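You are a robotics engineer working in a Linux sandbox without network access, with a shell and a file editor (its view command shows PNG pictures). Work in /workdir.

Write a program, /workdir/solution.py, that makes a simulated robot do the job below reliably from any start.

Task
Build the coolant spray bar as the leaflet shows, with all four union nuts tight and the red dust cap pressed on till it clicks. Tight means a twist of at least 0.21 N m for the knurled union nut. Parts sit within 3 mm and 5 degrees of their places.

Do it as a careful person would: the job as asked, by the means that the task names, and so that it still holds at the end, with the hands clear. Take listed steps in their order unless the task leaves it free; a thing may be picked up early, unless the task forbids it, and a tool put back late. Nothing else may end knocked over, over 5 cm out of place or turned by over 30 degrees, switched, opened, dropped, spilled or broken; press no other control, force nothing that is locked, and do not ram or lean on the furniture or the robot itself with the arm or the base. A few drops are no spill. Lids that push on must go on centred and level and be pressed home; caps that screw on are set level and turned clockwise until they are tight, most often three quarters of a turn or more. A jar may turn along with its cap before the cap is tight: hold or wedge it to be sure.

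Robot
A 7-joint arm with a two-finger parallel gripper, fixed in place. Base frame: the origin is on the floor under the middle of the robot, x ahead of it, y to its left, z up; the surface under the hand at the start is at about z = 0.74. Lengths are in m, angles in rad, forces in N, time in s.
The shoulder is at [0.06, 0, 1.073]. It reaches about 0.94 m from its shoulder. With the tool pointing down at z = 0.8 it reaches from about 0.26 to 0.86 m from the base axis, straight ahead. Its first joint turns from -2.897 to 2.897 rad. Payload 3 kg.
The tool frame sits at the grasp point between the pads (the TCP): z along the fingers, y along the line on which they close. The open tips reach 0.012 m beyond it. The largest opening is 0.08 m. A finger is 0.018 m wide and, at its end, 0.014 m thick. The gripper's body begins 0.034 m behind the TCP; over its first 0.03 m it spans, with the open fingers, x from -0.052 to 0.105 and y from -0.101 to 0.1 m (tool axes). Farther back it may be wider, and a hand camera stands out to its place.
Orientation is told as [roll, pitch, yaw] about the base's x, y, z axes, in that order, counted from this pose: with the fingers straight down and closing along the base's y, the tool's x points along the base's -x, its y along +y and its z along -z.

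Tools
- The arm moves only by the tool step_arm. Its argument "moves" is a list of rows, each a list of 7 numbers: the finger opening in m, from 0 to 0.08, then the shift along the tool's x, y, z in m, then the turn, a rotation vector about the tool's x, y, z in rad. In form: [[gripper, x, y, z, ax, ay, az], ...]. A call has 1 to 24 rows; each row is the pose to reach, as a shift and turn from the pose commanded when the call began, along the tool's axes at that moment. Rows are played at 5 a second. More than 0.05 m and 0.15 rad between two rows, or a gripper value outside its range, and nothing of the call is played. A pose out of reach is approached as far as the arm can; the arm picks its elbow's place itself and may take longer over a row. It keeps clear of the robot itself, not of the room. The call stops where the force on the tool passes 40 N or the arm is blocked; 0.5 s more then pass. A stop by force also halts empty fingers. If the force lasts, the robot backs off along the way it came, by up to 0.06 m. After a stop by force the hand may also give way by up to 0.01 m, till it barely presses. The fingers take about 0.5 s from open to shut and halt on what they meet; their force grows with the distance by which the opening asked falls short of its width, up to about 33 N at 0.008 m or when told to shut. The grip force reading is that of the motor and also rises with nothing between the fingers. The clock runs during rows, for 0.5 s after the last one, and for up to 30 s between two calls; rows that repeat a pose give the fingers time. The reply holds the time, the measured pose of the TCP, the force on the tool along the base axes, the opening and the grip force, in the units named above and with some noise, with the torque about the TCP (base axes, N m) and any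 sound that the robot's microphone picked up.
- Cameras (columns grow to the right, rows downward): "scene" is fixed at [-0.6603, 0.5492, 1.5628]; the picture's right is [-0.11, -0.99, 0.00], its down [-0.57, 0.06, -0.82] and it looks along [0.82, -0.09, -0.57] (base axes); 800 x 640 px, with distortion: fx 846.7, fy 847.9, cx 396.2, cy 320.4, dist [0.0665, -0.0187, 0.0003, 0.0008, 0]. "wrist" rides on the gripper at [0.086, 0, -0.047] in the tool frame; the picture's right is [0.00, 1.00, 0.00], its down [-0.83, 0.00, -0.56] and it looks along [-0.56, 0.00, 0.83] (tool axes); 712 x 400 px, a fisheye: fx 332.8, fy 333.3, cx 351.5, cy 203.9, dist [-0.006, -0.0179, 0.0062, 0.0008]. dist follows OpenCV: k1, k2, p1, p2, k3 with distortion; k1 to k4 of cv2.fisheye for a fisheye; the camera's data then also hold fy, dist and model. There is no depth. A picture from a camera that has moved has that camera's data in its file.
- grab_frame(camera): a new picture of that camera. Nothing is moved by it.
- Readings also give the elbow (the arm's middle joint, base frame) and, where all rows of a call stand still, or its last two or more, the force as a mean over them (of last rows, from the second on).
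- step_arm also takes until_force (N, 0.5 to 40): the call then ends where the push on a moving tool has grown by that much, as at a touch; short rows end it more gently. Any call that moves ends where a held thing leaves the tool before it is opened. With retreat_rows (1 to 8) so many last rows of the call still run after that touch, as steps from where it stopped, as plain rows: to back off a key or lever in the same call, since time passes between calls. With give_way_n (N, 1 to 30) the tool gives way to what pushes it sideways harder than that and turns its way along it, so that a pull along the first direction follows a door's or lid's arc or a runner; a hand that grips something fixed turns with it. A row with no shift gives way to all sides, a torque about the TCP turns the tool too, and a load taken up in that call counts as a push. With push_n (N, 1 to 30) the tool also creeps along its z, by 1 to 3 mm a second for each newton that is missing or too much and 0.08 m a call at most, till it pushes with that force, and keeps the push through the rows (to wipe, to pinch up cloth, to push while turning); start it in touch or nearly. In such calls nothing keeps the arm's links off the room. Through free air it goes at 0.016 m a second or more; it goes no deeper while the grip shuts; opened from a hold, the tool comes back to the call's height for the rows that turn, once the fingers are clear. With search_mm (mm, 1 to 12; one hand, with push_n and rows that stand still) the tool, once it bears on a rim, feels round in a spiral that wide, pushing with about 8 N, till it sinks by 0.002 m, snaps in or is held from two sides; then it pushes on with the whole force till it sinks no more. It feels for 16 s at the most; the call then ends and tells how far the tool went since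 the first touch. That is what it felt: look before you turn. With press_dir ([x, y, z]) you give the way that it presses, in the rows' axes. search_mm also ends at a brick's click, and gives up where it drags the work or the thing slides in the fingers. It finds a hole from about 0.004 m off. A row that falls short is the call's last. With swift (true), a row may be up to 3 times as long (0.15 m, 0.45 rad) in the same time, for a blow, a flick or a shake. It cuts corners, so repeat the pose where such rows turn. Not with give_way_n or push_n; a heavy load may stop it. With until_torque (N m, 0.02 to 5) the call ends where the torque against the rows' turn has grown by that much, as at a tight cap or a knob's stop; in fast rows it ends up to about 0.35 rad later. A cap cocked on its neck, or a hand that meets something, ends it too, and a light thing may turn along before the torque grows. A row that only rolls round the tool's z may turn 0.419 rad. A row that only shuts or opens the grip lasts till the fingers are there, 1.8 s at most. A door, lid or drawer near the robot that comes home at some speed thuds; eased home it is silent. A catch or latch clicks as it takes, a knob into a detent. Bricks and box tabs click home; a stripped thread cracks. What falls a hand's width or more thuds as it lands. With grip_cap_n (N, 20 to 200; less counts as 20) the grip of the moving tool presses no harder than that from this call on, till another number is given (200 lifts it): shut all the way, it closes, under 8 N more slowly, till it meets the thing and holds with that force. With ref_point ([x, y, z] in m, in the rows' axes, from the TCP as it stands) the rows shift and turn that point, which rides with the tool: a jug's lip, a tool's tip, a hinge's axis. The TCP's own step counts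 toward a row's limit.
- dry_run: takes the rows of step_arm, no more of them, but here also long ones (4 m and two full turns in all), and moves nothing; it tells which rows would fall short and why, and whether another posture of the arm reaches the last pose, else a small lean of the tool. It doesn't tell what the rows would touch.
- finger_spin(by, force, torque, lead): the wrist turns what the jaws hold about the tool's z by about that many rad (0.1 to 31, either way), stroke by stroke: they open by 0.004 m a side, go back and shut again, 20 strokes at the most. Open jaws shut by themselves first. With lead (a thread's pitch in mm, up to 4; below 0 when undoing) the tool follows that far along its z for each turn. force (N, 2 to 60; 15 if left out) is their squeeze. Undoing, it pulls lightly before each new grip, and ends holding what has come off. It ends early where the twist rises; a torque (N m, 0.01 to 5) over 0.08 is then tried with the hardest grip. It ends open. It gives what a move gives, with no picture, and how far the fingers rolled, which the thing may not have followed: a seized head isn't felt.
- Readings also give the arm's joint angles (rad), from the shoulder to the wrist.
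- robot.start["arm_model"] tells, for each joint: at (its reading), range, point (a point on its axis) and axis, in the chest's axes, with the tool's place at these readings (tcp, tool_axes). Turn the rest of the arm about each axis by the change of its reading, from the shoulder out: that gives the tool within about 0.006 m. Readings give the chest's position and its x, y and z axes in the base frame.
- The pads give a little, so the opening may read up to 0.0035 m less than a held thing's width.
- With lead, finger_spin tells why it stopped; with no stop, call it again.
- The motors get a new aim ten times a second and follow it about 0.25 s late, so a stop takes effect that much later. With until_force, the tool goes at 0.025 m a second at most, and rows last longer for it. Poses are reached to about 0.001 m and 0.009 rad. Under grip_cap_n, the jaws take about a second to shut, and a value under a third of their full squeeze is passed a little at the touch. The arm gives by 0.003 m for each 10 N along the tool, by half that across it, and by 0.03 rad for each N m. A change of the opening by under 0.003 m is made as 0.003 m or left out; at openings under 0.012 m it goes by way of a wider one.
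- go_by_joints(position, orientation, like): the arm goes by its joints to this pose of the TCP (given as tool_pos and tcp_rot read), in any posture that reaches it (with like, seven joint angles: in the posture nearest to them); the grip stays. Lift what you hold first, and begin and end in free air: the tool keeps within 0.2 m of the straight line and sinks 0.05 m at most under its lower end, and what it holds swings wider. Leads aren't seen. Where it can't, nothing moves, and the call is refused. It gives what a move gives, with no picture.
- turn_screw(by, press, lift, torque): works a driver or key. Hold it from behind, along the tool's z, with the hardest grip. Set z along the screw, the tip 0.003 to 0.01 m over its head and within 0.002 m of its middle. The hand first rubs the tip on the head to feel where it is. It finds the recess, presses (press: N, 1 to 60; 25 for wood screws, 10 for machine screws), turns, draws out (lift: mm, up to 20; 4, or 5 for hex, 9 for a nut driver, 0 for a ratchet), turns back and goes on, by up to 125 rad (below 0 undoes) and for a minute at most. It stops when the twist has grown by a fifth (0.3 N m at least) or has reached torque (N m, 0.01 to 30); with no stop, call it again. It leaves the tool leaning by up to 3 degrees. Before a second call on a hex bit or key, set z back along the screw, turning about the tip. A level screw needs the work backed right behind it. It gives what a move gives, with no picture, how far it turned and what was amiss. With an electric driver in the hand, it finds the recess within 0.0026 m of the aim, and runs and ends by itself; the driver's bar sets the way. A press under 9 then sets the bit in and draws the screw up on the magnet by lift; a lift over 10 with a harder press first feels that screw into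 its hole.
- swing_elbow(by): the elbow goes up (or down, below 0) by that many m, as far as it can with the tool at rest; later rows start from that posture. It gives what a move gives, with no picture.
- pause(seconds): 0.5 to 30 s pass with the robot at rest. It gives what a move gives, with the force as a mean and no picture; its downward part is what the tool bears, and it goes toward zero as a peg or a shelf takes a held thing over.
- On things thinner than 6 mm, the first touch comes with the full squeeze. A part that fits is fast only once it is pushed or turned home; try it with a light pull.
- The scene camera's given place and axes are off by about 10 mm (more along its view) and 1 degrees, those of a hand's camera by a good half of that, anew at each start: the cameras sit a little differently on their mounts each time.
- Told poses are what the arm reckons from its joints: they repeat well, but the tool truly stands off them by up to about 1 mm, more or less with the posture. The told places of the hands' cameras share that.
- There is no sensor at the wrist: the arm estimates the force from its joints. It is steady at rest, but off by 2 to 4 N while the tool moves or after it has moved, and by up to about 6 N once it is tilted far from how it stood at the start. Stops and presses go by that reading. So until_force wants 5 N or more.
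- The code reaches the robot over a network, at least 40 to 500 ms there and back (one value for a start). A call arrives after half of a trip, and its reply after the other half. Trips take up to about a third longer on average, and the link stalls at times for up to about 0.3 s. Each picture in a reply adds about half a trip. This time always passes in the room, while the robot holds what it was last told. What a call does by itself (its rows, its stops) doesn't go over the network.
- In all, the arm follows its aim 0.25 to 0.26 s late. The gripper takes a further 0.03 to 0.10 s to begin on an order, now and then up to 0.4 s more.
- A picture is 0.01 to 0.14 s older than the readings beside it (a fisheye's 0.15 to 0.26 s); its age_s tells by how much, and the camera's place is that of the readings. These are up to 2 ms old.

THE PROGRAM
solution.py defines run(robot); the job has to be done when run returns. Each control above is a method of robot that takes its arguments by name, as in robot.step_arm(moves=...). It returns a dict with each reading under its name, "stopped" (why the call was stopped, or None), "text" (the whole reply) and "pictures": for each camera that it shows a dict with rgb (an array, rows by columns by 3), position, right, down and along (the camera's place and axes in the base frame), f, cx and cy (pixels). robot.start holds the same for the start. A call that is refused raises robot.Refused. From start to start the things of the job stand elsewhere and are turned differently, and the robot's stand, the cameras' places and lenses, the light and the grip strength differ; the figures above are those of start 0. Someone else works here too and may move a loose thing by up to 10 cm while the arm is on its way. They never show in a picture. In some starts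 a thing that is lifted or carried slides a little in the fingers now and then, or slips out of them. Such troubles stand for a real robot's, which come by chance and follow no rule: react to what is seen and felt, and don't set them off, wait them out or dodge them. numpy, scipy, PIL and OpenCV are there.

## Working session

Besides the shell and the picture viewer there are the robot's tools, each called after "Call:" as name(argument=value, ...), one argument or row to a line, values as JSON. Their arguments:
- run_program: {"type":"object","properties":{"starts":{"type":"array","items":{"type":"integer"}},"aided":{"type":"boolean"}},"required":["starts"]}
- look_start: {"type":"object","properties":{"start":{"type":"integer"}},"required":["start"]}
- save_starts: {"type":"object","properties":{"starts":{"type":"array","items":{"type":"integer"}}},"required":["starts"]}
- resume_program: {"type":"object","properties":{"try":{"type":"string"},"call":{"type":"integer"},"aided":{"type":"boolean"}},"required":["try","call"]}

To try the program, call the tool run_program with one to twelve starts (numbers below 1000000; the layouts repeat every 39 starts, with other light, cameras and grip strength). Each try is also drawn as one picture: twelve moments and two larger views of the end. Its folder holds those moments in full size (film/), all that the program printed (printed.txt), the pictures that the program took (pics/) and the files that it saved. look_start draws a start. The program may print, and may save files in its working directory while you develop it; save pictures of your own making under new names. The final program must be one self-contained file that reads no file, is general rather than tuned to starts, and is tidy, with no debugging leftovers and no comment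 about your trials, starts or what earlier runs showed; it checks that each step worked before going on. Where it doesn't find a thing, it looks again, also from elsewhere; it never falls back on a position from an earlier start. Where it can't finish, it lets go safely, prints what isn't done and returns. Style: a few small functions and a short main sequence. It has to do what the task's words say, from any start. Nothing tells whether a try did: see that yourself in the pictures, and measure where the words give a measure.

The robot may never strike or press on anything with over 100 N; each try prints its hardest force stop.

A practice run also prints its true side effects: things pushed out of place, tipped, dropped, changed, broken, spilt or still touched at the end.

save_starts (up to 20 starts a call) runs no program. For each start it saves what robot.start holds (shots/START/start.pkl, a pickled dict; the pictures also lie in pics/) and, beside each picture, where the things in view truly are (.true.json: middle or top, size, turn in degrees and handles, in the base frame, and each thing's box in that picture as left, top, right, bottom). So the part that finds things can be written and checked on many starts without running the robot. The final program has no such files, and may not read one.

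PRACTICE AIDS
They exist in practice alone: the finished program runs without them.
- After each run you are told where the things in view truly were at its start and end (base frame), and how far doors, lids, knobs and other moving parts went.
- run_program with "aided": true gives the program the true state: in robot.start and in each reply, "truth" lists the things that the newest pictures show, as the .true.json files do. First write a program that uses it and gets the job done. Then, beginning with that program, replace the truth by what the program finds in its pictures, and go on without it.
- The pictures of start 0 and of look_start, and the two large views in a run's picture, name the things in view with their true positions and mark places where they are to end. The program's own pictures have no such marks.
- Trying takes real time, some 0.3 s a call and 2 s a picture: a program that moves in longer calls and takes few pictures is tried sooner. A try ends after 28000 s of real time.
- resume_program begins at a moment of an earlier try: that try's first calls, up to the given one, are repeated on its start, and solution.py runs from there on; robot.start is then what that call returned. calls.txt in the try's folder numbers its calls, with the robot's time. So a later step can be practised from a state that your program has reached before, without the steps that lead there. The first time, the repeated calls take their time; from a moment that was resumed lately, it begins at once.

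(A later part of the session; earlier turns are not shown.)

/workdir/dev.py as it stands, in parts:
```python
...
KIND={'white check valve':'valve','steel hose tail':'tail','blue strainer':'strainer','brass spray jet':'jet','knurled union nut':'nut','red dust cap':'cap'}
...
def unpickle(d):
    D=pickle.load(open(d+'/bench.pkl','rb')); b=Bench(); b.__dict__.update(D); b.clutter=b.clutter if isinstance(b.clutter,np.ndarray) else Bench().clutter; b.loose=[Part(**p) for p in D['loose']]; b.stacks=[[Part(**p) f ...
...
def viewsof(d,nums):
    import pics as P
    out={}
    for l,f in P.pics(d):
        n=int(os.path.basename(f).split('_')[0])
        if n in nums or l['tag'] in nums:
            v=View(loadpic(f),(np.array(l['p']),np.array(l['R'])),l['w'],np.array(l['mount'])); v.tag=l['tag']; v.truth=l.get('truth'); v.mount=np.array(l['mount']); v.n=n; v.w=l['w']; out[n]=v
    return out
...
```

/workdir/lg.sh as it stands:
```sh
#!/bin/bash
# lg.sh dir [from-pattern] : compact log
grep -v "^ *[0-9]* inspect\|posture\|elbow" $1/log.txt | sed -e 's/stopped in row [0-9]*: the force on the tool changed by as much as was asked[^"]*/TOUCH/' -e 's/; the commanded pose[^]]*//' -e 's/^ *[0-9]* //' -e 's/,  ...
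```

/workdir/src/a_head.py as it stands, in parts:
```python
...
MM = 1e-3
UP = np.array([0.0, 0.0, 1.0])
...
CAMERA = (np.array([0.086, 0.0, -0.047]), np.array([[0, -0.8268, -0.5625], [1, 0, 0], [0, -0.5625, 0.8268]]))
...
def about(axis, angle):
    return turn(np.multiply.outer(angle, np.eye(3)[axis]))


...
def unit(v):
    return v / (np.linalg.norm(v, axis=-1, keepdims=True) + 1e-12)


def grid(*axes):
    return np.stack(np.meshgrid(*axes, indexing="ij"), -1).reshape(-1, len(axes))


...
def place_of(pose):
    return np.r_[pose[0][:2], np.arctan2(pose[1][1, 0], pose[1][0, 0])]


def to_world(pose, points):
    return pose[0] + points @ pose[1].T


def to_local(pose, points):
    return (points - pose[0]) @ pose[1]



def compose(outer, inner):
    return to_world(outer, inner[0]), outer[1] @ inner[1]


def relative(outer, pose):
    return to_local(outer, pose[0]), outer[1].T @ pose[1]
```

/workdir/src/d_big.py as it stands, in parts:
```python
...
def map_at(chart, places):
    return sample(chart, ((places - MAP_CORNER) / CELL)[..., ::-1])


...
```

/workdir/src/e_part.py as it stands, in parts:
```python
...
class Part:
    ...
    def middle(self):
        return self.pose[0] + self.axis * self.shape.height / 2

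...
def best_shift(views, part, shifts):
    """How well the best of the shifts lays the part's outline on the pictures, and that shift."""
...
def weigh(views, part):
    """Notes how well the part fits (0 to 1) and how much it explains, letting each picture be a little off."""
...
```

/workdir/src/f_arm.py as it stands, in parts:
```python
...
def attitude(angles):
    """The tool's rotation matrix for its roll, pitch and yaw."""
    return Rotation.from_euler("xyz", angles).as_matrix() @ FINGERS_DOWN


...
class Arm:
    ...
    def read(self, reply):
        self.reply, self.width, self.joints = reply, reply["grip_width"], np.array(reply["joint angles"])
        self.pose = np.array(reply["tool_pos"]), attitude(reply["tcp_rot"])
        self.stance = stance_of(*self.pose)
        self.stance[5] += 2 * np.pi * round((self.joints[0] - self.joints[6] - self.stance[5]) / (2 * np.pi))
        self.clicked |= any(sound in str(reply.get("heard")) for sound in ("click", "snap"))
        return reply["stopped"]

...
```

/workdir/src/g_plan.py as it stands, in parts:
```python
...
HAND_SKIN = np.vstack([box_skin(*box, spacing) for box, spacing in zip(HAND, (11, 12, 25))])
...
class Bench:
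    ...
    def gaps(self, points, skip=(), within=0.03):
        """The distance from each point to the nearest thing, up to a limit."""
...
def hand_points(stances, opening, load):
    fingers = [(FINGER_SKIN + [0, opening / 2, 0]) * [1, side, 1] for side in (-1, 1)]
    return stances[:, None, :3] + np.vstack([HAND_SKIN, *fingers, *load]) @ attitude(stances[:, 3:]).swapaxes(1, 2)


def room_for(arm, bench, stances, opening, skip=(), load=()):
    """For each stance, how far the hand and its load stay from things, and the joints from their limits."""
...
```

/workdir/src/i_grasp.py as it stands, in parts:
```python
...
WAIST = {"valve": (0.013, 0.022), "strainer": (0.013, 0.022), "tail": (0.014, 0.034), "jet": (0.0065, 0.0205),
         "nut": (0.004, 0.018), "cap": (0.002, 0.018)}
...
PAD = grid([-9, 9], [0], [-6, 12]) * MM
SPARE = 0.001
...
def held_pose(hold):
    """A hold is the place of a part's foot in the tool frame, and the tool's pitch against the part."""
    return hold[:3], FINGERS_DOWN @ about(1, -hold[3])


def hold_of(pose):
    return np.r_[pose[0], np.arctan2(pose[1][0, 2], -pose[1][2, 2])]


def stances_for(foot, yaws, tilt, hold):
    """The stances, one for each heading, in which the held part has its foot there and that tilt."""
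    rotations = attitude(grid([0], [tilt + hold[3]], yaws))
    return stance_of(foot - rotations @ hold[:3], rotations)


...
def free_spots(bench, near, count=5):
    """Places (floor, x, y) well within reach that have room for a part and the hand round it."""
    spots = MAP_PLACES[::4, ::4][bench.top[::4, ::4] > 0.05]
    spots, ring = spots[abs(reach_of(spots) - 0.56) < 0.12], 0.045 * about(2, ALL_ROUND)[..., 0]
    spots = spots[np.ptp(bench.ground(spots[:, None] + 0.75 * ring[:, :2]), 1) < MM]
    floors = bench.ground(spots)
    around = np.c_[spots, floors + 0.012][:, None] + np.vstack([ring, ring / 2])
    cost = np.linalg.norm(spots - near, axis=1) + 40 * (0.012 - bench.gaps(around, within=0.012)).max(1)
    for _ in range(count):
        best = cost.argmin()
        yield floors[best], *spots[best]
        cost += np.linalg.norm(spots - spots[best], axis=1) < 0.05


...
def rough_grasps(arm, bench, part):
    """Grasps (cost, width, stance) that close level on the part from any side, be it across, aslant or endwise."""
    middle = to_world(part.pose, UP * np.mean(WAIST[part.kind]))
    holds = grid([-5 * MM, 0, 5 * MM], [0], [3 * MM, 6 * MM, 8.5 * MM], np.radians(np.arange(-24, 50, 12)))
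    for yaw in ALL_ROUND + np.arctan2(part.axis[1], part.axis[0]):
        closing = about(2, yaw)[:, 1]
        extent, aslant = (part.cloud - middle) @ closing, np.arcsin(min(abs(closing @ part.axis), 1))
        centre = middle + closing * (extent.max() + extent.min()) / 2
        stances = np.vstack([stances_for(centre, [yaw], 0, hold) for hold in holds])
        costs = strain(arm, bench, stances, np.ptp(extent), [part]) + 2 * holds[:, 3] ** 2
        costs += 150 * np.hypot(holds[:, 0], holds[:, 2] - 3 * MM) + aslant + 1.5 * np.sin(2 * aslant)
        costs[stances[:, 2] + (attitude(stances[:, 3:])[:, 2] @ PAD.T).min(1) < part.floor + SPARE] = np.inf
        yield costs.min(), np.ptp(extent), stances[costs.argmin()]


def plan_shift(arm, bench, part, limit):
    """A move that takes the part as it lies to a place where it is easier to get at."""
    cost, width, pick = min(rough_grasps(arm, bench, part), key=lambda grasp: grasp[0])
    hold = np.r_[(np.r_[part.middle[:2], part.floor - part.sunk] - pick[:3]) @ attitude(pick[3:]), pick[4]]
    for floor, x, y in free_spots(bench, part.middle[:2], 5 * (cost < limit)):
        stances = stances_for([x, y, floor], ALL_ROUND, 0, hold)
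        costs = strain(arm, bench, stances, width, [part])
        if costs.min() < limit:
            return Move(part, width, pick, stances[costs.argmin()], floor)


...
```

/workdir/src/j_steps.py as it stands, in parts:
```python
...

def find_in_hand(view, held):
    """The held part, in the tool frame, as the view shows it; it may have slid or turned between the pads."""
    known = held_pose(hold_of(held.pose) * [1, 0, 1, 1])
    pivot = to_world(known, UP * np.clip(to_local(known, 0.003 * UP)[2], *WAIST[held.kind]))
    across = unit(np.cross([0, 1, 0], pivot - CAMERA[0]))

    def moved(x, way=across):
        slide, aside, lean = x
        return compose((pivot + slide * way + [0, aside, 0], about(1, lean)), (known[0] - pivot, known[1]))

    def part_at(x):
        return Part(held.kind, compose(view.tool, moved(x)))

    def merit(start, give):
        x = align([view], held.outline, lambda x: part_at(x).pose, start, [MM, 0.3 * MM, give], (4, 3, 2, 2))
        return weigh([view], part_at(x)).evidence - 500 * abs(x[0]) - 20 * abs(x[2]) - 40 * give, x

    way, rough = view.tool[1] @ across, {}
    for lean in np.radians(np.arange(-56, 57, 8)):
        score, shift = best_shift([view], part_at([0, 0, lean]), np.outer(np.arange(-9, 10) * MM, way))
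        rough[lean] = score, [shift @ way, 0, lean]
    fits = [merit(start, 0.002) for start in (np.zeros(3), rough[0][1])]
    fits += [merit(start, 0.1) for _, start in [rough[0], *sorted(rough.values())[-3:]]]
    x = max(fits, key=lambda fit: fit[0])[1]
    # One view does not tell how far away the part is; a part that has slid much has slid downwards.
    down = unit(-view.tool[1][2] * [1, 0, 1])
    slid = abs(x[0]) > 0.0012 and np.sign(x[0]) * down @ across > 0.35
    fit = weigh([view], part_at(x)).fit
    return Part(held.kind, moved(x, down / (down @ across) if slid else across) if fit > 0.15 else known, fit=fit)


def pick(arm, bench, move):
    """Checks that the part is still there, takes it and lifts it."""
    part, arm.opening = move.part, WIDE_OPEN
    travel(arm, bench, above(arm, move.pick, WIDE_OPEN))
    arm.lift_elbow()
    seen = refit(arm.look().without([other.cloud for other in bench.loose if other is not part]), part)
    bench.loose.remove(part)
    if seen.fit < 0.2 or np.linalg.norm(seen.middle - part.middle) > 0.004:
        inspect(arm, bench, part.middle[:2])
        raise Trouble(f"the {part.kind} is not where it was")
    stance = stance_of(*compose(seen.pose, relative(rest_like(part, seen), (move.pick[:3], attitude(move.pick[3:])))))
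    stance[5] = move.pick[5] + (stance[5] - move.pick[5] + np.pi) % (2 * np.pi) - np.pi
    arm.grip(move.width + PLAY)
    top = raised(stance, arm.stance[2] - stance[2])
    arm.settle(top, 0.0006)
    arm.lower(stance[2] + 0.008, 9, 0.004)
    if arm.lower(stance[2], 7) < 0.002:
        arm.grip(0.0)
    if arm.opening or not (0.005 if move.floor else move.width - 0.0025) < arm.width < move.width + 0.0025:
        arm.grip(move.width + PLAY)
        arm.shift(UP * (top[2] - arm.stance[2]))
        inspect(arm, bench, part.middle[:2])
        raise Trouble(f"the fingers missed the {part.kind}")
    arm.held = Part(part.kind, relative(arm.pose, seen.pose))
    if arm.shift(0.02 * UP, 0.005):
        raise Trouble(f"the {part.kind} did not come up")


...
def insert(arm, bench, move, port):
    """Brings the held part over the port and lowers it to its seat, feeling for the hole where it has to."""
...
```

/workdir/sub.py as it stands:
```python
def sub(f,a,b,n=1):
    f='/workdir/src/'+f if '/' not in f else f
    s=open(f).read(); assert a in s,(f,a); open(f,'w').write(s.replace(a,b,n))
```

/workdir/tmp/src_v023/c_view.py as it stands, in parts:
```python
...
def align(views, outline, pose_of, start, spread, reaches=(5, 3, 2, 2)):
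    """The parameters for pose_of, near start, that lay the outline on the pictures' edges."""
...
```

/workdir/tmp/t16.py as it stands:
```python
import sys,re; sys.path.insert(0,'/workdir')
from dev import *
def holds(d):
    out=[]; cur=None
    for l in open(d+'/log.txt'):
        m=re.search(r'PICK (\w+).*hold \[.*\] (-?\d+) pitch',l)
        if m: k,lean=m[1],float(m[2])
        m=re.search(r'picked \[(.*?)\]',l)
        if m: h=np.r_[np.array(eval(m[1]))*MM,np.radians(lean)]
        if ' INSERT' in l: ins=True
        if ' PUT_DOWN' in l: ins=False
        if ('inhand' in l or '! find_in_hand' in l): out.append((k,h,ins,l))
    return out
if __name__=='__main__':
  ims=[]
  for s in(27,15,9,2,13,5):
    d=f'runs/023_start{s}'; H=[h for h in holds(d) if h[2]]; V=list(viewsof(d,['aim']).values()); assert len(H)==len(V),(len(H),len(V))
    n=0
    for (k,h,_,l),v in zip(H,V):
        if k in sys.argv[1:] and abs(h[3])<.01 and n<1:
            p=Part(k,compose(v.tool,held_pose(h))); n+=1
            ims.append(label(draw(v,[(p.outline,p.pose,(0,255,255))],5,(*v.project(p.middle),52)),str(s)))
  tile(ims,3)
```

```bash
cd /workdir && for s in 13 27 5 2 9 15; do echo "== $s"; W=170 ./lg.sh runs/023_start$s | awk '/^PICK/{f=($2=="jet")} /^CK.*nut/{f=0} f' | grep -v "refit\|port \[\|done\|CK\|IS_SEATED\|INSERT\|aim\|lower.*\[\]" | cut -c1-150 ; done | head -120
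```

```text
== 13
  ! pick Trouble('the fingers missed the jet')
REVIEW 853.9
  seated strainer  [0.1,-0.0,0.1] f0.44  TRUE [523.0,533.0,790.0] t0
  picked [0.0,-0.0,20.2] t870.0 [0.4514,0.6754,0.7932] F[0.5,-0.4,-0.8] w0.0111 []
  inhand [-0.0,-0.1,19.9] 0.3 f0.26 [524.7,532.2,827.2]  TRUE [522.0,533.0,828.0] t1
  seated jet  [-0.0,0.2,0.6] f0.54  TRUE [522.0,533.0,810.0] t0
  picked [-16.0,-0.0,16.1] t898.0 [0.2692,0.6145,0.7766] F[0.6,0.9,-2.7] w0.0106 []
  inhand [-17.0,-0.0,16.2] 74.1 f0.37 [579.5,538.8,826.5]  TRUE [579.0,539.0,828.0] t0
  seated jet  [-0.2,0.3,-0.4] f0.76  TRUE [578.0,540.0,810.0] t0
  picked [-15.7,0.0,-3.7] t969.4 [0.4614,0.5855,0.7756] F[0.1,0.1,-1.6] w0.0108 []
PUT_DOWN 969.4
  ! find_in_hand Trouble('the jet is not in the fingers as it should be')
  picked [9.8,-0.0,22.6] t1018.2 [0.2702,0.5699,0.7763] F[-0.5,1.2,-2.2] w0.0106 []
  inhand [9.9,0.2,22.6] -49.9 f0.47 [634.8,545.8,827.0]  TRUE [634.0,546.0,828.0] t1
  seated jet NO [-0.0,-0.0,-0.3] f0.00  TRUE [578.0,540.0,810.0] t0
  seated jet NO [-0.1,-0.2,-1.5] f0.00  TRUE [578.0,540.0,810.0] t0
  seated jet NO [-0.1,0.0,-1.9] f0.00  TRUE [578.0,540.0,810.0] t0
  ! place Trouble('the jet is not seated')
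REVIEW 1047.2
  seated jet NO [-0.3,0.0,-2.1] f0.00  TRUE [578.0,540.0,810.0] t0
  seated jet NO [0.0,-0.2,-2.0] f0.00  TRUE [578.0,540.0,810.0] t0
  seated jet NO [0.3,0.0,-1.8] f0.00  TRUE [578.0,540.0,810.0] t0
  seated strainer  [-0.0,0.1,-0.2] f0.75  TRUE [633.0,547.0,790.0] t0
search
  ! place Trouble('there is no jet that can be taken')
REVIEW 1162.6
  seated strainer  [-0.2,-0.2,-1.0] f0.75  TRUE [633.0,547.0,790.0] t0
search
  ! place Trouble('there is no jet that can be taken')
end 1259.2
== 27
  picked [-0.1,0.0,19.7] t475.3 [0.2983,0.3756,0.7795] F[1.0,1.0,-0.6] w0.011 []
  inhand [-0.1,0.1,19.4] -0.0 f0.30 [502.0,367.5,827.3]  TRUE [501.0,367.0,827.0] t0
  > t487.6 [0.5022,0.3668,0.8188] F[-0.8,-0.6,-0.2] w0.011 ["TOUCH"]
  lower 0.8174 left 1.4 t487.6 [0.5022,0.3668,0.8188] F[-0.8,-0.6,-0.2] w0.011 ["TOUCH"]
  seated jet  [0.1,-0.2,0.2] f0.56  TRUE [502.0,367.0,810.0] t0
  picked [0.6,-0.0,19.7] t504.4 [0.379,0.5351,0.7936] F[0.7,1.7,-1.0] w0.011 []
  inhand [0.4,-0.0,19.3] -0.4 f0.30 [447.0,356.6,827.5]  TRUE [446.0,356.0,828.0] t0
  seated jet  [0.0,-0.0,0.4] f0.59  TRUE [447.0,356.0,810.0] t0
  picked [-0.2,0.0,19.1] t533.0 [0.2411,0.4271,0.7798] F[-0.3,-0.7,-0.2] w0.011 []
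  inhand [-0.2,-0.0,19.0] 0.1 f0.26 [393.2,345.7,827.2]  TRUE [392.0,346.0,827.0] t0
  seated jet  [0.1,0.2,0.3] f0.57  TRUE [392.0,346.0,810.0] t0
== 5
  picked [0.4,0.0,18.7] t826.5 [0.2677,0.5418,0.7793] F[-0.9,-2.0,-0.2] w0.0109 []
  inhand [0.6,-0.1,18.9] -0.3 f0.31 [605.4,456.2,826.0]  TRUE [605.0,458.0,826.0] t0
  > t841.0 [0.606,0.4563,0.8164] F[-1.9,-2.6,1.7] w0.0109 ["TOUCH"]
  lower 0.8151 left 1.3 t841.0 [0.606,0.4563,0.8164] F[-1.9,-2.6,1.7] w0.0109 ["TOUCH"]
  seated jet NO [0.0,-0.2,-1.4] f0.00  TRUE [559.0,363.0,748.0] t102
  seated jet NO [-0.3,-0.5,0.7] f0.00  TRUE [559.0,363.0,748.0] t102
  seated jet NO [-0.2,0.2,-2.5] f0.00  TRUE [559.0,363.0,748.0] t102
  ! place Trouble('the jet is not seated')
REVIEW 864.4
  seated jet NO [0.1,-0.0,0.8] f0.00  TRUE [559.0,363.0,748.0] t102
  seated jet NO [0.1,-0.3,-2.0] f0.00  TRUE [559.0,363.0,748.0] t102
  seated jet NO [0.3,-0.0,-2.2] f0.00  TRUE [559.0,363.0,748.0] t102
  seated strainer  [0.0,0.1,-0.4] f0.71  TRUE [605.0,456.0,790.0] t0
search
  picked [0.3,0.0,20.0] t960.9 [0.4495,0.6043,0.7934] F[-0.6,0.6,0.3] w0.0109 []
  inhand [0.3,-0.1,19.8] -0.2 f0.29 [605.2,455.5,825.7]  TRUE [605.0,457.0,826.0] t1
  > t969.1 [0.6045,0.4554,0.817] F[-0.1,-1.7,0.9] w0.0109 ["TOUCH"]
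  lower 0.8158 left 1.2 t969.1 [0.6045,0.4554,0.817] F[-0.1,-1.7,0.9] w0.0109 ["TOUCH"]
  seated jet  [-0.4,0.2,0.4] f0.64  TRUE [605.0,456.0,810.0] t0
  picked [-16.9,-0.0,15.7] t990.2 [0.3259,0.4796,0.776] F[0.2,-0.5,-1.0] w0.0106 []
  inhand [-20.9,-0.0,19.6] 73.8 f0.37 [550.2,456.4,819.9]  TRUE [551.0,455.0,825.0] t1
  inhand [-20.9,-0.0,19.6] 73.8 f0.37 [550.0,453.3,818.2]  TRUE [550.0,452.0,823.0] t0
  seated jet  [-0.2,0.6,-0.2] f0.73  TRUE [549.0,453.0,810.0] t0
  ! pick Trouble('the fingers missed the jet')
end 1058.2
== 2
  picked [-0.3,0.0,19.2] t591.0 [0.3213,0.7313,0.7934] F[0.9,1.1,-2.1] w0.0112 []
  inhand [-0.4,0.1,19.0] 0.2 f0.27 [591.6,441.5,827.7]  TRUE [592.0,442.0,828.0] t0
  > t604.5 [0.5903,0.4403,0.8162] F[0.3,-0.1,-2.2] w0.0112 ["TOUCH"]
  lower 0.8160 left 0.2 t604.5 [0.5903,0.4403,0.8162] F[0.3,-0.1,-2.2] w0.0112 ["TOUCH"]
  seated jet  [-0.2,0.2,0.1] f0.63  TRUE [591.0,440.0,810.0] t0
  picked [0.4,-0.0,18.9] t623.0 [0.4058,0.6468,0.7928] F[0.8,0.7,-1.6] w0.0112 []
  > t625.9 [0.5278,0.4411,0.834] F[0.0,0.2,-1.0] w0.0 ['the held thing left the tool]
  ! travel [0.5278,0.4411,0.834,-0.005,0.0,1.576] [0.5491,0.4028,0.8339,0.0,-0.0,1.5708] 0.0
  ! insert Trouble('the arm was stopped: the held thing left the tool
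REVIEW 627.7
  seated strainer  [-0.2,0.0,-0.2] f0.55  TRUE [549.0,403.0,790.0] t0
search
  picked [0.2,0.0,19.4] t702.2 [0.5116,0.48,0.7793] F[-0.8,1.9,-2.0] w0.0112 []
  inhand [0.3,0.1,19.5] -0.0 f0.28 [549.3,402.8,826.3]  TRUE [549.0,403.0,827.0] t0
  seated jet  [-0.2,0.0,0.4] f0.63  TRUE [549.0,403.0,810.0] t0
  picked [-0.2,0.0,19.6] t726.6 [0.4043,0.4692,0.7792] F[1.5,0.6,0.4] w0.0112 []
  inhand [-0.2,0.0,19.5] 0.1 f0.29 [508.1,365.0,825.9]  TRUE [508.0,365.0,826.0] t1
  seated jet  [-0.1,0.1,0.5] f0.60  TRUE [508.0,366.0,810.0] t0
== 9
  picked [-8.8,0.0,20.1] t680.8 [0.3591,0.7696,0.7948] F[-0.1,1.9,-1.3] w0.0107 []
  ! find_in_hand Trouble('the jet is not in the fingers as it should be')
PUT_DOWN 688.5
  ! find_in_hand Trouble('the jet is not in the fingers as it should be')
REVIEW 715.5
  seated strainer  [-0.1,-0.0,-0.2] f0.70  TRUE [549.0,468.0,790.0] t0
  > t739.5 [0.5609,0.384,0.7659] F[-0.9,-0.8,0.8] w0.0185 ["TOUCH"]
  lower 0.7595 left 6.4 t739.5 [0.5609,0.384,0.7659] F[-0.9,-0.8,0.8] w0.0185 ["TOUCH"]
  ! pick Trouble('the fingers missed the jet')
REVIEW 755.4
  seated strainer  [0.1,0.0,0.1] f0.62  TRUE [549.0,468.0,790.0] t0
  picked [-0.6,0.0,19.1] t774.5 [0.5596,0.3829,0.7789] F[-0.5,0.9,-0.7] w0.0107 []
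  inhand [-0.7,0.1,18.9] -0.0 f0.22 [548.5,468.6,828.3]  TRUE [549.0,469.0,828.0] t0
  seated jet  [-0.2,0.1,0.4] f0.64  TRUE [549.0,467.0,810.0] t0
  picked [-0.2,0.0,19.7] t809.5 [0.4414,0.6832,0.7934] F[-0.2,0.7,-0.7] w0.0109 []
  inhand [-0.4,0.1,19.4] 0.1 f0.23 [603.8,483.3,826.7]  TRUE [605.0,483.0,827.0] t0
  seated jet  [-0.4,-0.1,0.5] f0.66  TRUE [603.0,482.0,810.0] t0
  picked [-0.7,0.0,19.4] t843.3 [0.4839,0.6403,0.7931] F[-0.5,1.9,-1.7] w0.0109 []
  inhand [5.8,-0.1,27.6] 0.2 f0.30 [662.0,493.5,819.9]  TRUE [657.0,499.0,816.0] t4
  inhand [-1.6,0.1,31.1] 0.1 f0.59 [651.8,502.4,816.0]  TRUE [652.0,503.0,816.0] t4
  inhand [-1.6,0.1,31.1] 0.5 f0.57 [657.0,497.3,820.5]  TRUE [657.0,497.0,820.0] t4
  seated jet  [0.1,0.4,0.2] f0.66  TRUE [657.0,498.0,810.0] t0
== 15
  picked [-2.2,-0.0,20.2] t435.8 [0.3782,0.5325,0.7941] F[-1.0,1.2,-1.3] w0.0108 []
  inhand [-0.6,0.0,19.7] -1.0 f0.31 [465.0,400.7,826.4]  TRUE [465.0,401.0,827.0] t0
  inhand [-2.3,0.0,19.9] 3.9 f0.20 [465.5,402.0,820.5]  TRUE [465.0,401.0,821.0] t5
  inhand [-0.5,0.0,19.9] -1.6 f0.31 [464.9,401.0,819.8]  TRUE [465.0,401.0,820.0] t0
  > t452.0 [0.4649,0.4002,0.8187] F[-0.8,-1.5,1.7] w0.0108 ["TOUCH"]
  lower 0.8171 left 1.6 t452.0 [0.4649,0.4002,0.8187] F[-0.8,-1.5,1.7] w0.0108 ["TOUCH"]
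  seated jet NO [-0.1,-0.2,-1.3] f0.29  TRUE [471.0,409.0,807.0] t99
  seated jet NO [-0.1,-0.1,0.8] f0.10  TRUE [471.0,409.0,807.0] t99
```

```bash
cd /workdir && python3 - <<'EOF'
from sub import sub
sub('i_grasp.py','''    holds = grid([-5 * MM, 0, 5 * MM], [0], [3 * MM, 6 * MM, 8.5 * MM], np.radians(np.arange(-24, 50, 12)))
''','''    holds = grid(np.linspace(-6, 6, 5) * MM, [0], np.linspace(3, 9, 3) * MM, np.radians(np.arange(-27, 55, 9)))
''')
sub('i_grasp.py','''        costs[stances[:, 2] + (attitude(stances[:, 3:])[:, 2] @ PAD.T).min(1) < part.floor + SPARE] = np.inf
''','')
sub('i_grasp.py','''    hold = np.r_[(np.r_[part.middle[:2], part.floor - part.sunk] - pick[:3]) @ attitude(pick[3:]), pick[4]]
''','''    tool = pick[:3], attitude(pick[3:])
    lowest = min(part.floor - part.sunk, to_world(tool, PAD)[:, 2].min() - SPARE)
    hold = np.r_[to_local(tool, np.r_[part.middle[:2], lowest]), pick[4]]
''')
sub('i_grasp.py','''    around = np.c_[spots, floors + 0.012][:, None] + np.vstack([ring, ring / 2])
''','''    around = np.c_[spots, floors + 0.012][:, None] + np.vstack([ring / 2, ring, 2.2 * ring + 0.035 * UP])
''')
s=open('src/j_steps.py').read(); a=s.index('def find_in_hand'); b=s.index('def pick(')
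s=s[:a]+'''def find_in_hand(view, held):
    """The held part, in the tool frame, as the view shows it; it may have slid down or turned between the pads.

    One view tells little about distance, so the part is only moved across the line of sight, or downwards."""
    known = held_pose(hold_of(held.pose) * [1, 0, 1, 1])
    pivot = to_world(known, UP * np.clip(to_local(known, 0.003 * UP)[2], *WAIST[held.kind]))
    across, down = unit(np.cross([0, 1, 0], pivot - CAMERA[0])), unit(-view.tool[1][2] * [1, 0, 1])

    def moved(way, slide, aside, lean):
        pose = compose((pivot + slide * way + [0, aside, 0], about(1, lean)), (known[0] - pivot, known[1]))
        return Part(held.kind, compose(view.tool, pose))

    def fit(way, start, give):
        x = align([view], held.outline, lambda x: moved(way, *x).pose, start, [MM, 0.3 * MM, give], (4, 3, 2, 2))
        part = weigh([view], moved(way, *x))
        return (part.evidence - 500 * abs(x[0]) - 20 * abs(x[2]) - 40 * give - 2 * (way is down)) * (part.fit > 0.15), part

    way, rough = down if abs(down @ across) > 0.35 else across, {}
    for lean in np.radians(np.arange(-56, 57, 8)):
        score, shift = best_shift([view], moved(way, 0, 0, lean), np.outer(np.arange(-4, 16) * MM, view.tool[1] @ way))
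        rough[lean] = score, [shift @ view.tool[1] @ way, 0, lean]
    fits = [(0, moved(across, 0, 0, 0)), fit(way, rough[0][1], 0.002)]
    fits += [fit(across, np.zeros(3), give) for give in (0.002, 0.1)]
    fits += [fit(way, start, 0.1) for _, start in sorted(rough.values())[-3:]]
    best = max(fits, key=lambda entry: entry[0])[1]
    return Part(held.kind, relative(view.tool, best.pose), fit=best.fit)


'''+s[b:]
open('src/j_steps.py','w').write(s)
EOF
cat > tmp/t19.py <<'EOF'
import sys; sys.path.insert(0,'/workdir'); sys.path.insert(0,'/workdir/tmp')
from t16 import *
for s in (sys.argv[1:] or(27,15,9,2,13,5)):
    d=f'runs/023_start{s}'; H=[h for h in holds(d) if h[2]]; V=list(viewsof(d,['aim']).values()); last=None
    for (k,h,_,l),v in zip(H,V):
        if last is None or (last!=h).any(): held=Part(k,held_pose(h))
        last=h; held=find_in_hand(v,held); m=to_world(v.tool,held.middle)
        T=min((t for t in v.truth if KIND.get(t['name'])==k),key=lambda t:np.linalg.norm(t['centre']-m),default=None)
        ax=v.tool[1]@held.axis
        if T: print(s,k[:5],'lean%4.0f'%np.degrees(h[3]),'d',((hold_of(held.pose)-h)*[1e3,1e3,1e3,57.3]).round(1),'f%.2f'%held.fit,'err',((m-T['centre'])*1e3).round(1),'tilt %.0f/%d'%(np.degrees(np.arccos(ax[2])),T['tilt']))
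EOF
(python3 tmp/t19.py 27 15 9 > tmp/o1.txt 2>&1 &); python3 tmp/t19.py 2 13 5; sleep 5; cat tmp/o1.txt
```

```text
2 valve lean   0 d [-0.   0.   0.7 -0. ] f0.58 err [ 0.  -0.5 -0.1] tilt 0/1
2 valve lean   0 d [-0.   0.1  0.7 -0. ] f0.55 err [-0.  -0.4 -0.9] tilt 1/0
2 valve lean   0 d [ 0.   0.   0.7 -0. ] f0.57 err [ 0.  -0.3 -1.1] tilt 0/0
2 strai lean   0 d [-0.1  0.1 -0.2  0. ] f0.54 err [-0.7  0.6  0.3] tilt 0/0
2 strai lean   0 d [-0.1  0.1 -0.2  0. ] f0.60 err [-0.   0.5  0.1] tilt 0/0
2 strai lean -52 d [0.3 0.3 0.4 0. ] f0.45 err [-1.   0.5 -0.4] tilt 0/1
2 tail lean   0 d [-0.   0.  -0.1 -0. ] f0.23 err [-0.  -1.1 -0.4] tilt 0/0
2 jet lean   0 d [-0.1  0.1 -0.2 -0. ] f0.27 err [-0.4 -0.5 -0.3] tilt 0/0
2 jet lean   0 d [ 1.1  0.1  0.  -3.6] f0.35 err [ 0.4 -0.4 -0.7] tilt 4/0
2 jet lean   0 d [-0.   0.  -0.1 -0. ] f0.29 err [ 0.   0.1 -0.1] tilt 0/1
2 nut lean   0 d [-0.   0.2  1.1  0. ] f0.60 err [-0.7 -0.  -1. ] tilt 0/0
2 nut lean   0 d [ 0.1  0.3  0.2 -0. ] f0.52 err [-0.5 -0.4  0.2] tilt 0/0
2 nut lean -46 d [0.8 0.1 1.4 1.5] f0.57 err [ 0.5 -0.7 -1.4] tilt 2/1
2 nut lean -46 d [0.8 0.1 1.4 1.5] f0.53 err [-0.2 -1.  -0.4] tilt 0/0
13 valve lean -24 d [ 0.8  0.1 -0.7 -2.7] f0.68 err [ 1.1  0.4 -0.5] tilt 3/2
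13 strai lean   8 d [-0.3 -0.2 -0.5  0. ] f0.53 err [ 1.6 -0.3  0. ] tilt 0/0
13 strai lean   8 d [-0.3 -0.  -0.6  0. ] f0.49 err [ 1.  -0.1  0.1] tilt 0/0
13 strai lean   8 d [-0.3 -0.1 -0.5  0. ] f0.52 err [ 1.8 -0.4 -0. ] tilt 0/0
13 strai lean   0 d [-0.2 -0.1 -0.4 -0. ] f0.62 err [ 1.6  0.4 -0.2] tilt 0/1
13 strai lean   0 d [-0.3  0.1 -0.5 -0. ] f0.52 err [ 0.9  0.3 -0. ] tilt 0/3
13 tail lean   0 d [ 0.1 -0.2  0.2 -0. ] f0.33 err [ 1.  -0.1 -0.2] tilt 0/0
13 jet lean   0 d [-0.1 -0.2 -0.2 -0. ] f0.25 err [ 2.9 -0.8 -0.9] tilt 0/1
13 jet lean  74 d [-0.2 -0.  -0.3 -0. ] f0.33 err [ 0.6 -0.3 -0.5] tilt 0/0
13 jet lean -50 d [ 0.   0.2  0.  -0. ] f0.47 err [ 0.8 -0.1 -1. ] tilt 0/1
5 valve lean -48 d [ 0.3 -0.1  0.5  0. ] f0.45 err [-0.2 -0.8 -1. ] tilt 0/0
5 valve lean -48 d [ 0.3 -0.1  0.5  0. ] f0.45 err [ 0.1 -1.1 -1.4] tilt 13/13
5 valve lean -48 d [-4.5  0.   2.6 12.7] f0.65 err [-0.2  2.2  0.8] tilt 13/0
5 valve lean -48 d [-4.2 -0.1  2.4 12. ] f0.56 err [0.2 0.6 0.7] tilt 12/0
5 valve lean -48 d [-4.2 -0.1  2.4 12. ] f0.57 err [0.7 1.5 0.2] tilt 9/3
5 valve lean -48 d [-4.2 -0.1  2.4 12. ] f0.58 err [0.8 0.6 0.1] tilt 0/12
5 strai lean   8 d [ 0.  -0.2  0.1 -0. ] f0.43 err [-0.2 -1.3  0.3] tilt 0/2
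5 strai lean   8 d [-0.1 -0.1 -0.1  0. ] f0.41 err [-0.  -0.6 -0.2] tilt 1/1
5 strai lean   0 d [-0.  -0.1 -0.   0. ] f0.50 err [-0.5 -1.7 -0.4] tilt 0/0
5 strai lean   0 d [ 0.  -0.1  0.   0. ] f0.41 err [ 0.1 -1.2 -0.1] tilt 1/1
5 strai lean   0 d [ 0.2 -0.1  0.4  0. ] f0.47 err [-0.5 -1.2  0.9] tilt 0/0
5 strai lean   0 d [ 0.3 -0.1  0.5  0. ] f0.42 err [-0.4 -1.2  0.4] tilt 1/1
5 tail lean -44 d [ 0.5 -0.1 -0.5 -1.5] f0.40 err [-0.9 -1.  -1.4] tilt 2/0
5 tail lean -44 d [ 0.5 -0.1 -0.5 -1.5] f0.40 err [-0.9 -1.2 -1.7] tilt 0/1
5 tail lean -44 d [ 0.5 -0.  -0.5 -1.5] f0.44 err [-0.8 -1.1 -1. ] tilt 0/1
5 jet lean   0 d [ 0.1 -0.1  0.2 -0. ] f0.30 err [ 0.4 -1.8 -0. ] tilt 0/0
5 jet lean   0 d [-0.1 -0.1 -0.2 -0. ] f0.28 err [ 0.2 -1.5 -0.3] tilt 0/1
5 jet lean  74 d [ 0.5 -0.1  0.7 -0. ] f0.23 err [-0.8 -0.4  0.1] tilt 0/1
5 jet lean  74 d [ 0.5 -0.1  0.7 -0. ] f0.24 err [-0.  -0.4  0.4] tilt 0/0
27 valve lean   0 d [-0.2  0.  -0.4 -0. ] f0.61 err [0.9 0.5 0.2] tilt 0/0
27 strai lean   8 d [-0.2  0.  -0.4 -0. ] f0.56 err [ 1.  -0.2  0.4] tilt 0/0
27 strai lean   8 d [-0.2 -0.1 -0.4 -0. ] f0.52 err [1.2 0.1 0.1] tilt 0/0
27 strai lean   0 d [-0.2  0.  -0.3  0. ] f0.54 err [ 0.6  0.7 -0.2] tilt 0/0
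27 strai lean   0 d [-0.2 -0.  -0.3 -0. ] f0.57 err [0.5 0.3 0.7] tilt 0/0
27 tail lean  16 d [-0.1  0.2 -0.2 -0. ] f0.29 err [ 1.3  0.4 -0. ] tilt 0/0
27 jet lean   0 d [ 1.2  0.1 -0.4 -5. ] f0.36 err [0.8 0.5 0.4] tilt 5/0
27 jet lean   0 d [-0.3 -0.  -0.5 -0. ] f0.30 err [ 1.   0.6 -0.4] tilt 0/0
27 jet lean   0 d [ 1.2  0.1 -0.2 -4.7] f0.32 err [ 1.  -0.2  0.3] tilt 5/0
27 nut lean   0 d [-0.1  0.1 -0.2  0.1] f0.61 err [ 1.4  0.5 -0. ] tilt 0/1
27 nut lean   0 d [-0.2  0.1 -0.3  0. ] f0.59 err [ 0.4 -0.   0.1] tilt 0/1
27 nut lean   0 d [-0.1  0.1 -0.2  0. ] f0.63 err [ 0.6 -0.1  0.1] tilt 0/0
27 nut lean   0 d [-0.1  0.1 -0.1  0. ] f0.61 err [1.1 0.5 0.3] tilt 0/0
27 cap lean   0 d [ 0.   0.1 -1.  -0. ] f0.45 err [1.  0.1 0.7] tilt 0/0
15 valve lean   0 d [-0.1  0.1 -0.2  0. ] f0.60 err [0.3 0.3 0.1] tilt 0/0
15 strai lean   0 d [-0.2  0.  -0.4 -0. ] f0.61 err [0.  0.3 0.3] tilt 0/0
15 strai lean   0 d [-0.1  0.  -0.2 -0. ] f0.62 err [-0.4 -0.4 -0.5] tilt 0/1
15 strai lean   0 d [-0.1  0.  -0.2 -0. ] f0.61 err [-0.4 -0.1  0.4] tilt 0/0
15 strai lean   0 d [-0.2  0.1 -0.4 -0. ] f0.62 err [-0.3  0.5  0.3] tilt 0/0
15 tail lean   0 d [-0.2  0.1 -0.3  0. ] f0.32 err [-0.   0.2 -0.7] tilt 0/0
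15 jet lean   4 d [ 1.4  0.  -0.3 -5.2] f0.32 err [ 0.1 -0.  -0.8] tilt 5/0
15 jet lean   4 d [ 1.4 -0.  -0.3 -5.2] f0.32 err [ 0.3  0.7 -0.5] tilt 0/5
15 jet lean   4 d [ 1.4  0.  -0.3 -5.2] f0.31 err [-0.   0.2 -0.3] tilt 5/0
15 jet lean   4 d [ 0.9  0.  -0.4 -3.9] f0.33 err [-0.7  0.1 -0. ] tilt 4/0
15 jet lean   0 d [ 1.6 -0.  -0.2 -5.7] f0.34 err [-0.2 -0.1 -0. ] tilt 6/0
9 valve lean   0 d [-0.1 -0.  -0.2  0. ] f0.57 err [-0.2 -0.4  0.4] tilt 0/0
9 strai lean   0 d [-0.3  0.1 -0.5 -0. ] f0.61 err [0.3 0.2 0.4] tilt 0/1
9 strai lean  52 d [-0.1  0.  -0.1 -0. ] f0.69 err [-0.6  0.7  0.4] tilt 0/0
9 strai lean  52 d [-0.3  0.2 -0.5 -0. ] f0.68 err [-0.2 -0.6  0.4] tilt 0/1
9 tail lean   0 d [-0.1  0.1 -0.2  0. ] f0.32 err [-0.7 -0.1 -0. ] tilt 0/0
9 jet lean  12 d [ 1.7  0.1 -0.2 -6. ] f0.18 err [-0.3 -0.4 -0.4] tilt 6/0
9 jet lean   0 d [-0.1  0.  -0.2  0. ] f0.22 err [-0.4 -0.4  0.3] tilt 0/0
9 jet lean   0 d [-0.2  0.1 -0.3  0. ] f0.23 err [-1.2  0.4 -0.3] tilt 0/0
9 jet lean   0 d [-1.1  0.  11.4  3.8] f0.59 err [ 0.  -0.7  0.6] tilt 4/4
9 jet lean   0 d [-1.2  0.  11.4  3.8] f0.58 err [ 0.2 -0.9  0.3] tilt 4/4
9 jet lean   0 d [-1.2  0.  11.4  3.8] f0.56 err [ 0.3 -0.   0.8] tilt 4/4
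9 nut lean   0 d [0.1 0.  0.2 0. ] f0.43 err [-0.7  0.8  0.1] tilt 0/1
9 nut lean   0 d [-0.   0.   2.5  0. ] f0.51 err [0.1 0.4 0.1] tilt 0/1
9 nut lean   0 d [-0.1  0.  -0.1  0. ] f0.44 err [-0.6  0.7 -0.3] tilt 0/0
9 nut lean   0 d [-0.   0.1 -0.   0. ] f0.42 err [ 0.   0.2 -0.1] tilt 0/0
9 cap lean   0 d [ 0. -0.  0. -0.] f0.30 err [-0.6 -0.3 -0.3] tilt 0/0
9 cap lean   0 d [ 0.  -0.   0.1 -0. ] f0.33 err [ 0.1  0.3 -0.9] tilt 0/0
```

```bash
cd /workdir && cat > tmp/t20.py <<'EOF'
import sys; sys.path.insert(0,'/workdir'); sys.path.insert(0,'/workdir/tmp')
from t13 import *
b=unpickle('runs/015_start5'); p=[p for p in b.loose if p.kind=='cap'][0]; b.loose=[p]
print(place_of(b.leaflet),to_local(b.leaflet,p.middle),[place_of(x) for x in b.boards],map_at(b.clutter,p.middle[None,:2]))
for yaw in (12,29):
  for pitch in(30,36,42,48,54):
    st=stances_for(p.middle,[np.radians(yaw)],0,np.array([-.004,0,.006,np.radians(pitch)]))
    g=b.gaps(hand_points(st,.025,()),[p]); print(yaw,pitch,st.round(3),room_for(arm,b,st,.025,[p]),g[0,:len(HAND_SKIN)].min(),g[0,len(HAND_SKIN):].min())
print(np.array([g[0] for g in rough_grasps(arm,b,p)]).round(1))
EOF
python3 tmp/t20.py; python3 tmp/t17.py 2>&1 | tail -28
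```

```text
[ 0.6855  0.6394 -0.989 ] [ 0.5053 -0.047   0.0087] [array([0.3606, 0.6407, 2.3547]), array([0.7529, 0.2529, 2.4749])] [1.]
12 30 [[0.923 0.191 0.756 0.    0.524 0.209]] (array([-1.]), array([-1.])) 0.03 0.0010038614
12 36 [[0.924 0.192 0.756 0.    0.628 0.209]] (array([-1.]), array([-1.])) 0.025632918 0.0009069443
12 42 [[0.925 0.192 0.756 0.    0.733 0.209]] (array([-1.]), array([-1.])) 0.020507276 0.0008954406
12 48 [[ 0.926  0.192  0.756 -0.     0.838  0.209]] (array([-1.]), array([-1.])) 0.0076876506 0.00096946955
12 54 [[0.926 0.192 0.755 0.    0.942 0.209]] (array([-1.]), array([-1.])) 0.0 0.0011281967
29 30 [[0.923 0.191 0.756 0.    0.524 0.506]] (array([-1.]), array([-1.])) 0.022888128 0.0010038614
29 36 [[ 0.924  0.192  0.756 -0.     0.628  0.506]] (array([-1.]), array([-1.])) 0.02182161 0.0009069443
29 42 [[0.925 0.192 0.756 0.    0.733 0.506]] (array([-1.]), array([-1.])) 0.020362362 0.0008954406
29 48 [[0.925 0.192 0.756 0.    0.838 0.506]] (array([-1.]), array([-1.])) 0.015252292 0.00096946955
29 54 [[ 0.926  0.193  0.755 -0.     0.942  0.506]] (array([-1.]), array([-1.])) 0.0 0.0011281967
[inf inf inf inf inf inf inf inf inf inf 7.  6.1 inf inf inf inf inf inf inf inf inf inf inf inf]
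[0.113 0.032 0.016] [ 0.97 -0.1  -0.21] ['jet3 FAIL'] 4s
[-0.052 -0.008  0.046] [ 0.98  0.06 -0.21] ['jet t102 D0.13 12/12', 'jet t102 48/-54'] 2s
[-0.098  0.017  0.046] [-0.67 -0.71 -0.21] ['jet t102 S(y0.94)0.13 36/36', 'jet t102 D0.09 0/0', 'jet t102 48/-54'] 6s
[0.058 0.003 0.046] [-0.25  0.94 -0.21] ['jet t102 S(y0.98)0.15 0/0', 'jet t102 D0.07 0/0', 'jet t102 48/-54'] 5s
[-0.108  0.033  0.016] [ 0.12 -0.97 -0.21] ['jet t102 S(y0.00)0.12 36/36', 'jet t102 D0.07 0/0', 'jet t102 48/-54'] 5s
[-0.043 -0.035  0.016] [-0.89  0.4  -0.21] ['jet t102 S(y0.94)0.10 -27/-27', 'jet t102 D0.07 0/0', 'jet t102 48/-54'] 4s
[-0.025 -0.03   0.016] [ 0.88  0.43 -0.21] ['jet t102 S(y0.85)0.10 -18/-18', 'jet t102 D0.07 0/0', 'jet t102 48/-54'] 4s
[ 0.117 -0.004  0.016] [-0.06 -0.98 -0.21] ['jet3 FAIL'] 4s
[-0.001  0.003  0.046] [ 0.11 -0.97 -0.21] ['jet t102 S(y0.98)0.14 0/0', 'jet t102 D0.07 0/0', 'jet t102 48/-54'] 5s
[0.111 0.047 0.008] [ 0.98 -0.03 -0.21] ['jet3 FAIL'] 4s
[0.095 0.048 0.008] [ 0.91 -0.36 -0.21] ['jet3 FAIL'] 4s
[-0.091  0.047  0.008] [ 0.68 -0.7  -0.21] ['jet3 FAIL'] 6s
[ 0.01  -0.006  0.046] [ 0.84 -0.5  -0.21] ['jet t102 S(y0.49)0.13 9/9', 'jet t102 D0.07 0/0', 'jet t102 48/-54'] 5s
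[-0.119  0.023  0.016] [-0.8  -0.56 -0.21] ['jet t102 S(y0.85)0.11 -9/-9', 'jet t102 D0.09 0/0', 'jet t102 48/-54'] 6s
[-0.113  0.034  0.016] [-0.95 -0.22 -0.21] ['jet t102 S(y0.98)0.13 -18/-18', 'jet t102 D0.07 0/0', 'jet t102 -28/74'] 6s
[-0.055  0.009  0.046] [ 0.97  0.15 -0.21] ['jet t102 S(y0.25)0.14 -9/-9', 'jet t102 D0.07 0/0', 'jet t102 -28/74'] 6s
[0.024 0.035 0.016] [-0.73 -0.65 -0.21] ['jet t102 S(y0.69)0.09 -18/-18', 'jet t102 D0.14 0/0', 'jet t102 56/-46'] 4s
[ 0.02  -0.031  0.016] [ 0.98 -0.02 -0.21] ['jet t102 S(y0.98)0.12 27/27', 'jet t102 D0.11 0/0', 'jet t102 48/-54'] 4s
[ 0.019 -0.049  0.007] [ 0.04  0.98 -0.21] ['jet t102 S(y0.00)0.11 27/27', 'jet t102 D0.11 0/0', 'jet t102 48/-54'] 4s
[ 0.045 -0.018  0.046] [ 0.4   0.89 -0.21] ['jet t102 S(y0.94)0.15 0/0', 'jet t102 D0.07 4/4', 'jet t102 48/-54'] 4s
[-0.106  0.008  0.046] [-0.49 -0.85 -0.21] ['jet t102 S(y0.94)0.15 36/36', 'jet t102 D0.12 0/0', 'jet t102 48/-54'] 4s
[0.064 0.035 0.016] [-0.76 -0.62 -0.21] ['jet t102 S(y0.69)0.10 -9/-9', 'jet t102 D0.07 0/0', 'jet t102 -28/74'] 5s
[0.053 0.032 0.016] [-0.94  0.28 -0.21] ['jet t102 S(y0.94)0.10 -18/-18', 'jet t102 D0.14 0/0', 'jet t102 56/-46'] 4s
[0.055 0.007 0.046] [-0.29  0.93 -0.21] ['jet t102 S(y0.98)0.13 0/0', 'jet t102 D0.14 0/0', 'jet t102 56/-46'] 9s
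[0.008 0.031 0.016] [-0.96  0.19 -0.21] ['jet t102 S(y0.94)0.10 -27/-27', 'jet t102 D0.07 0/0', 'jet t102 -28/74'] 5s
[-0.039 -0.033  0.016] [ 0.63 -0.75 -0.21] ['jet t102 S(y0.69)0.10 36/36', 'jet t102 D0.12 0/0', 'jet t102 48/-54'] 4s
[ 0.051 -0.017  0.046] [-0.6  -0.77 -0.21] ['jet t102 S(y0.94)0.15 0/0', 'jet t102 48/-54'] 3s
[ 0.115 -0.03   0.016] [ 0.97 -0.1  -0.21] ['jet t102 -28/74'] 0s
```

```bash
cd /workdir && python3 tmp/t16.py jet
```

```text
(no output)
```

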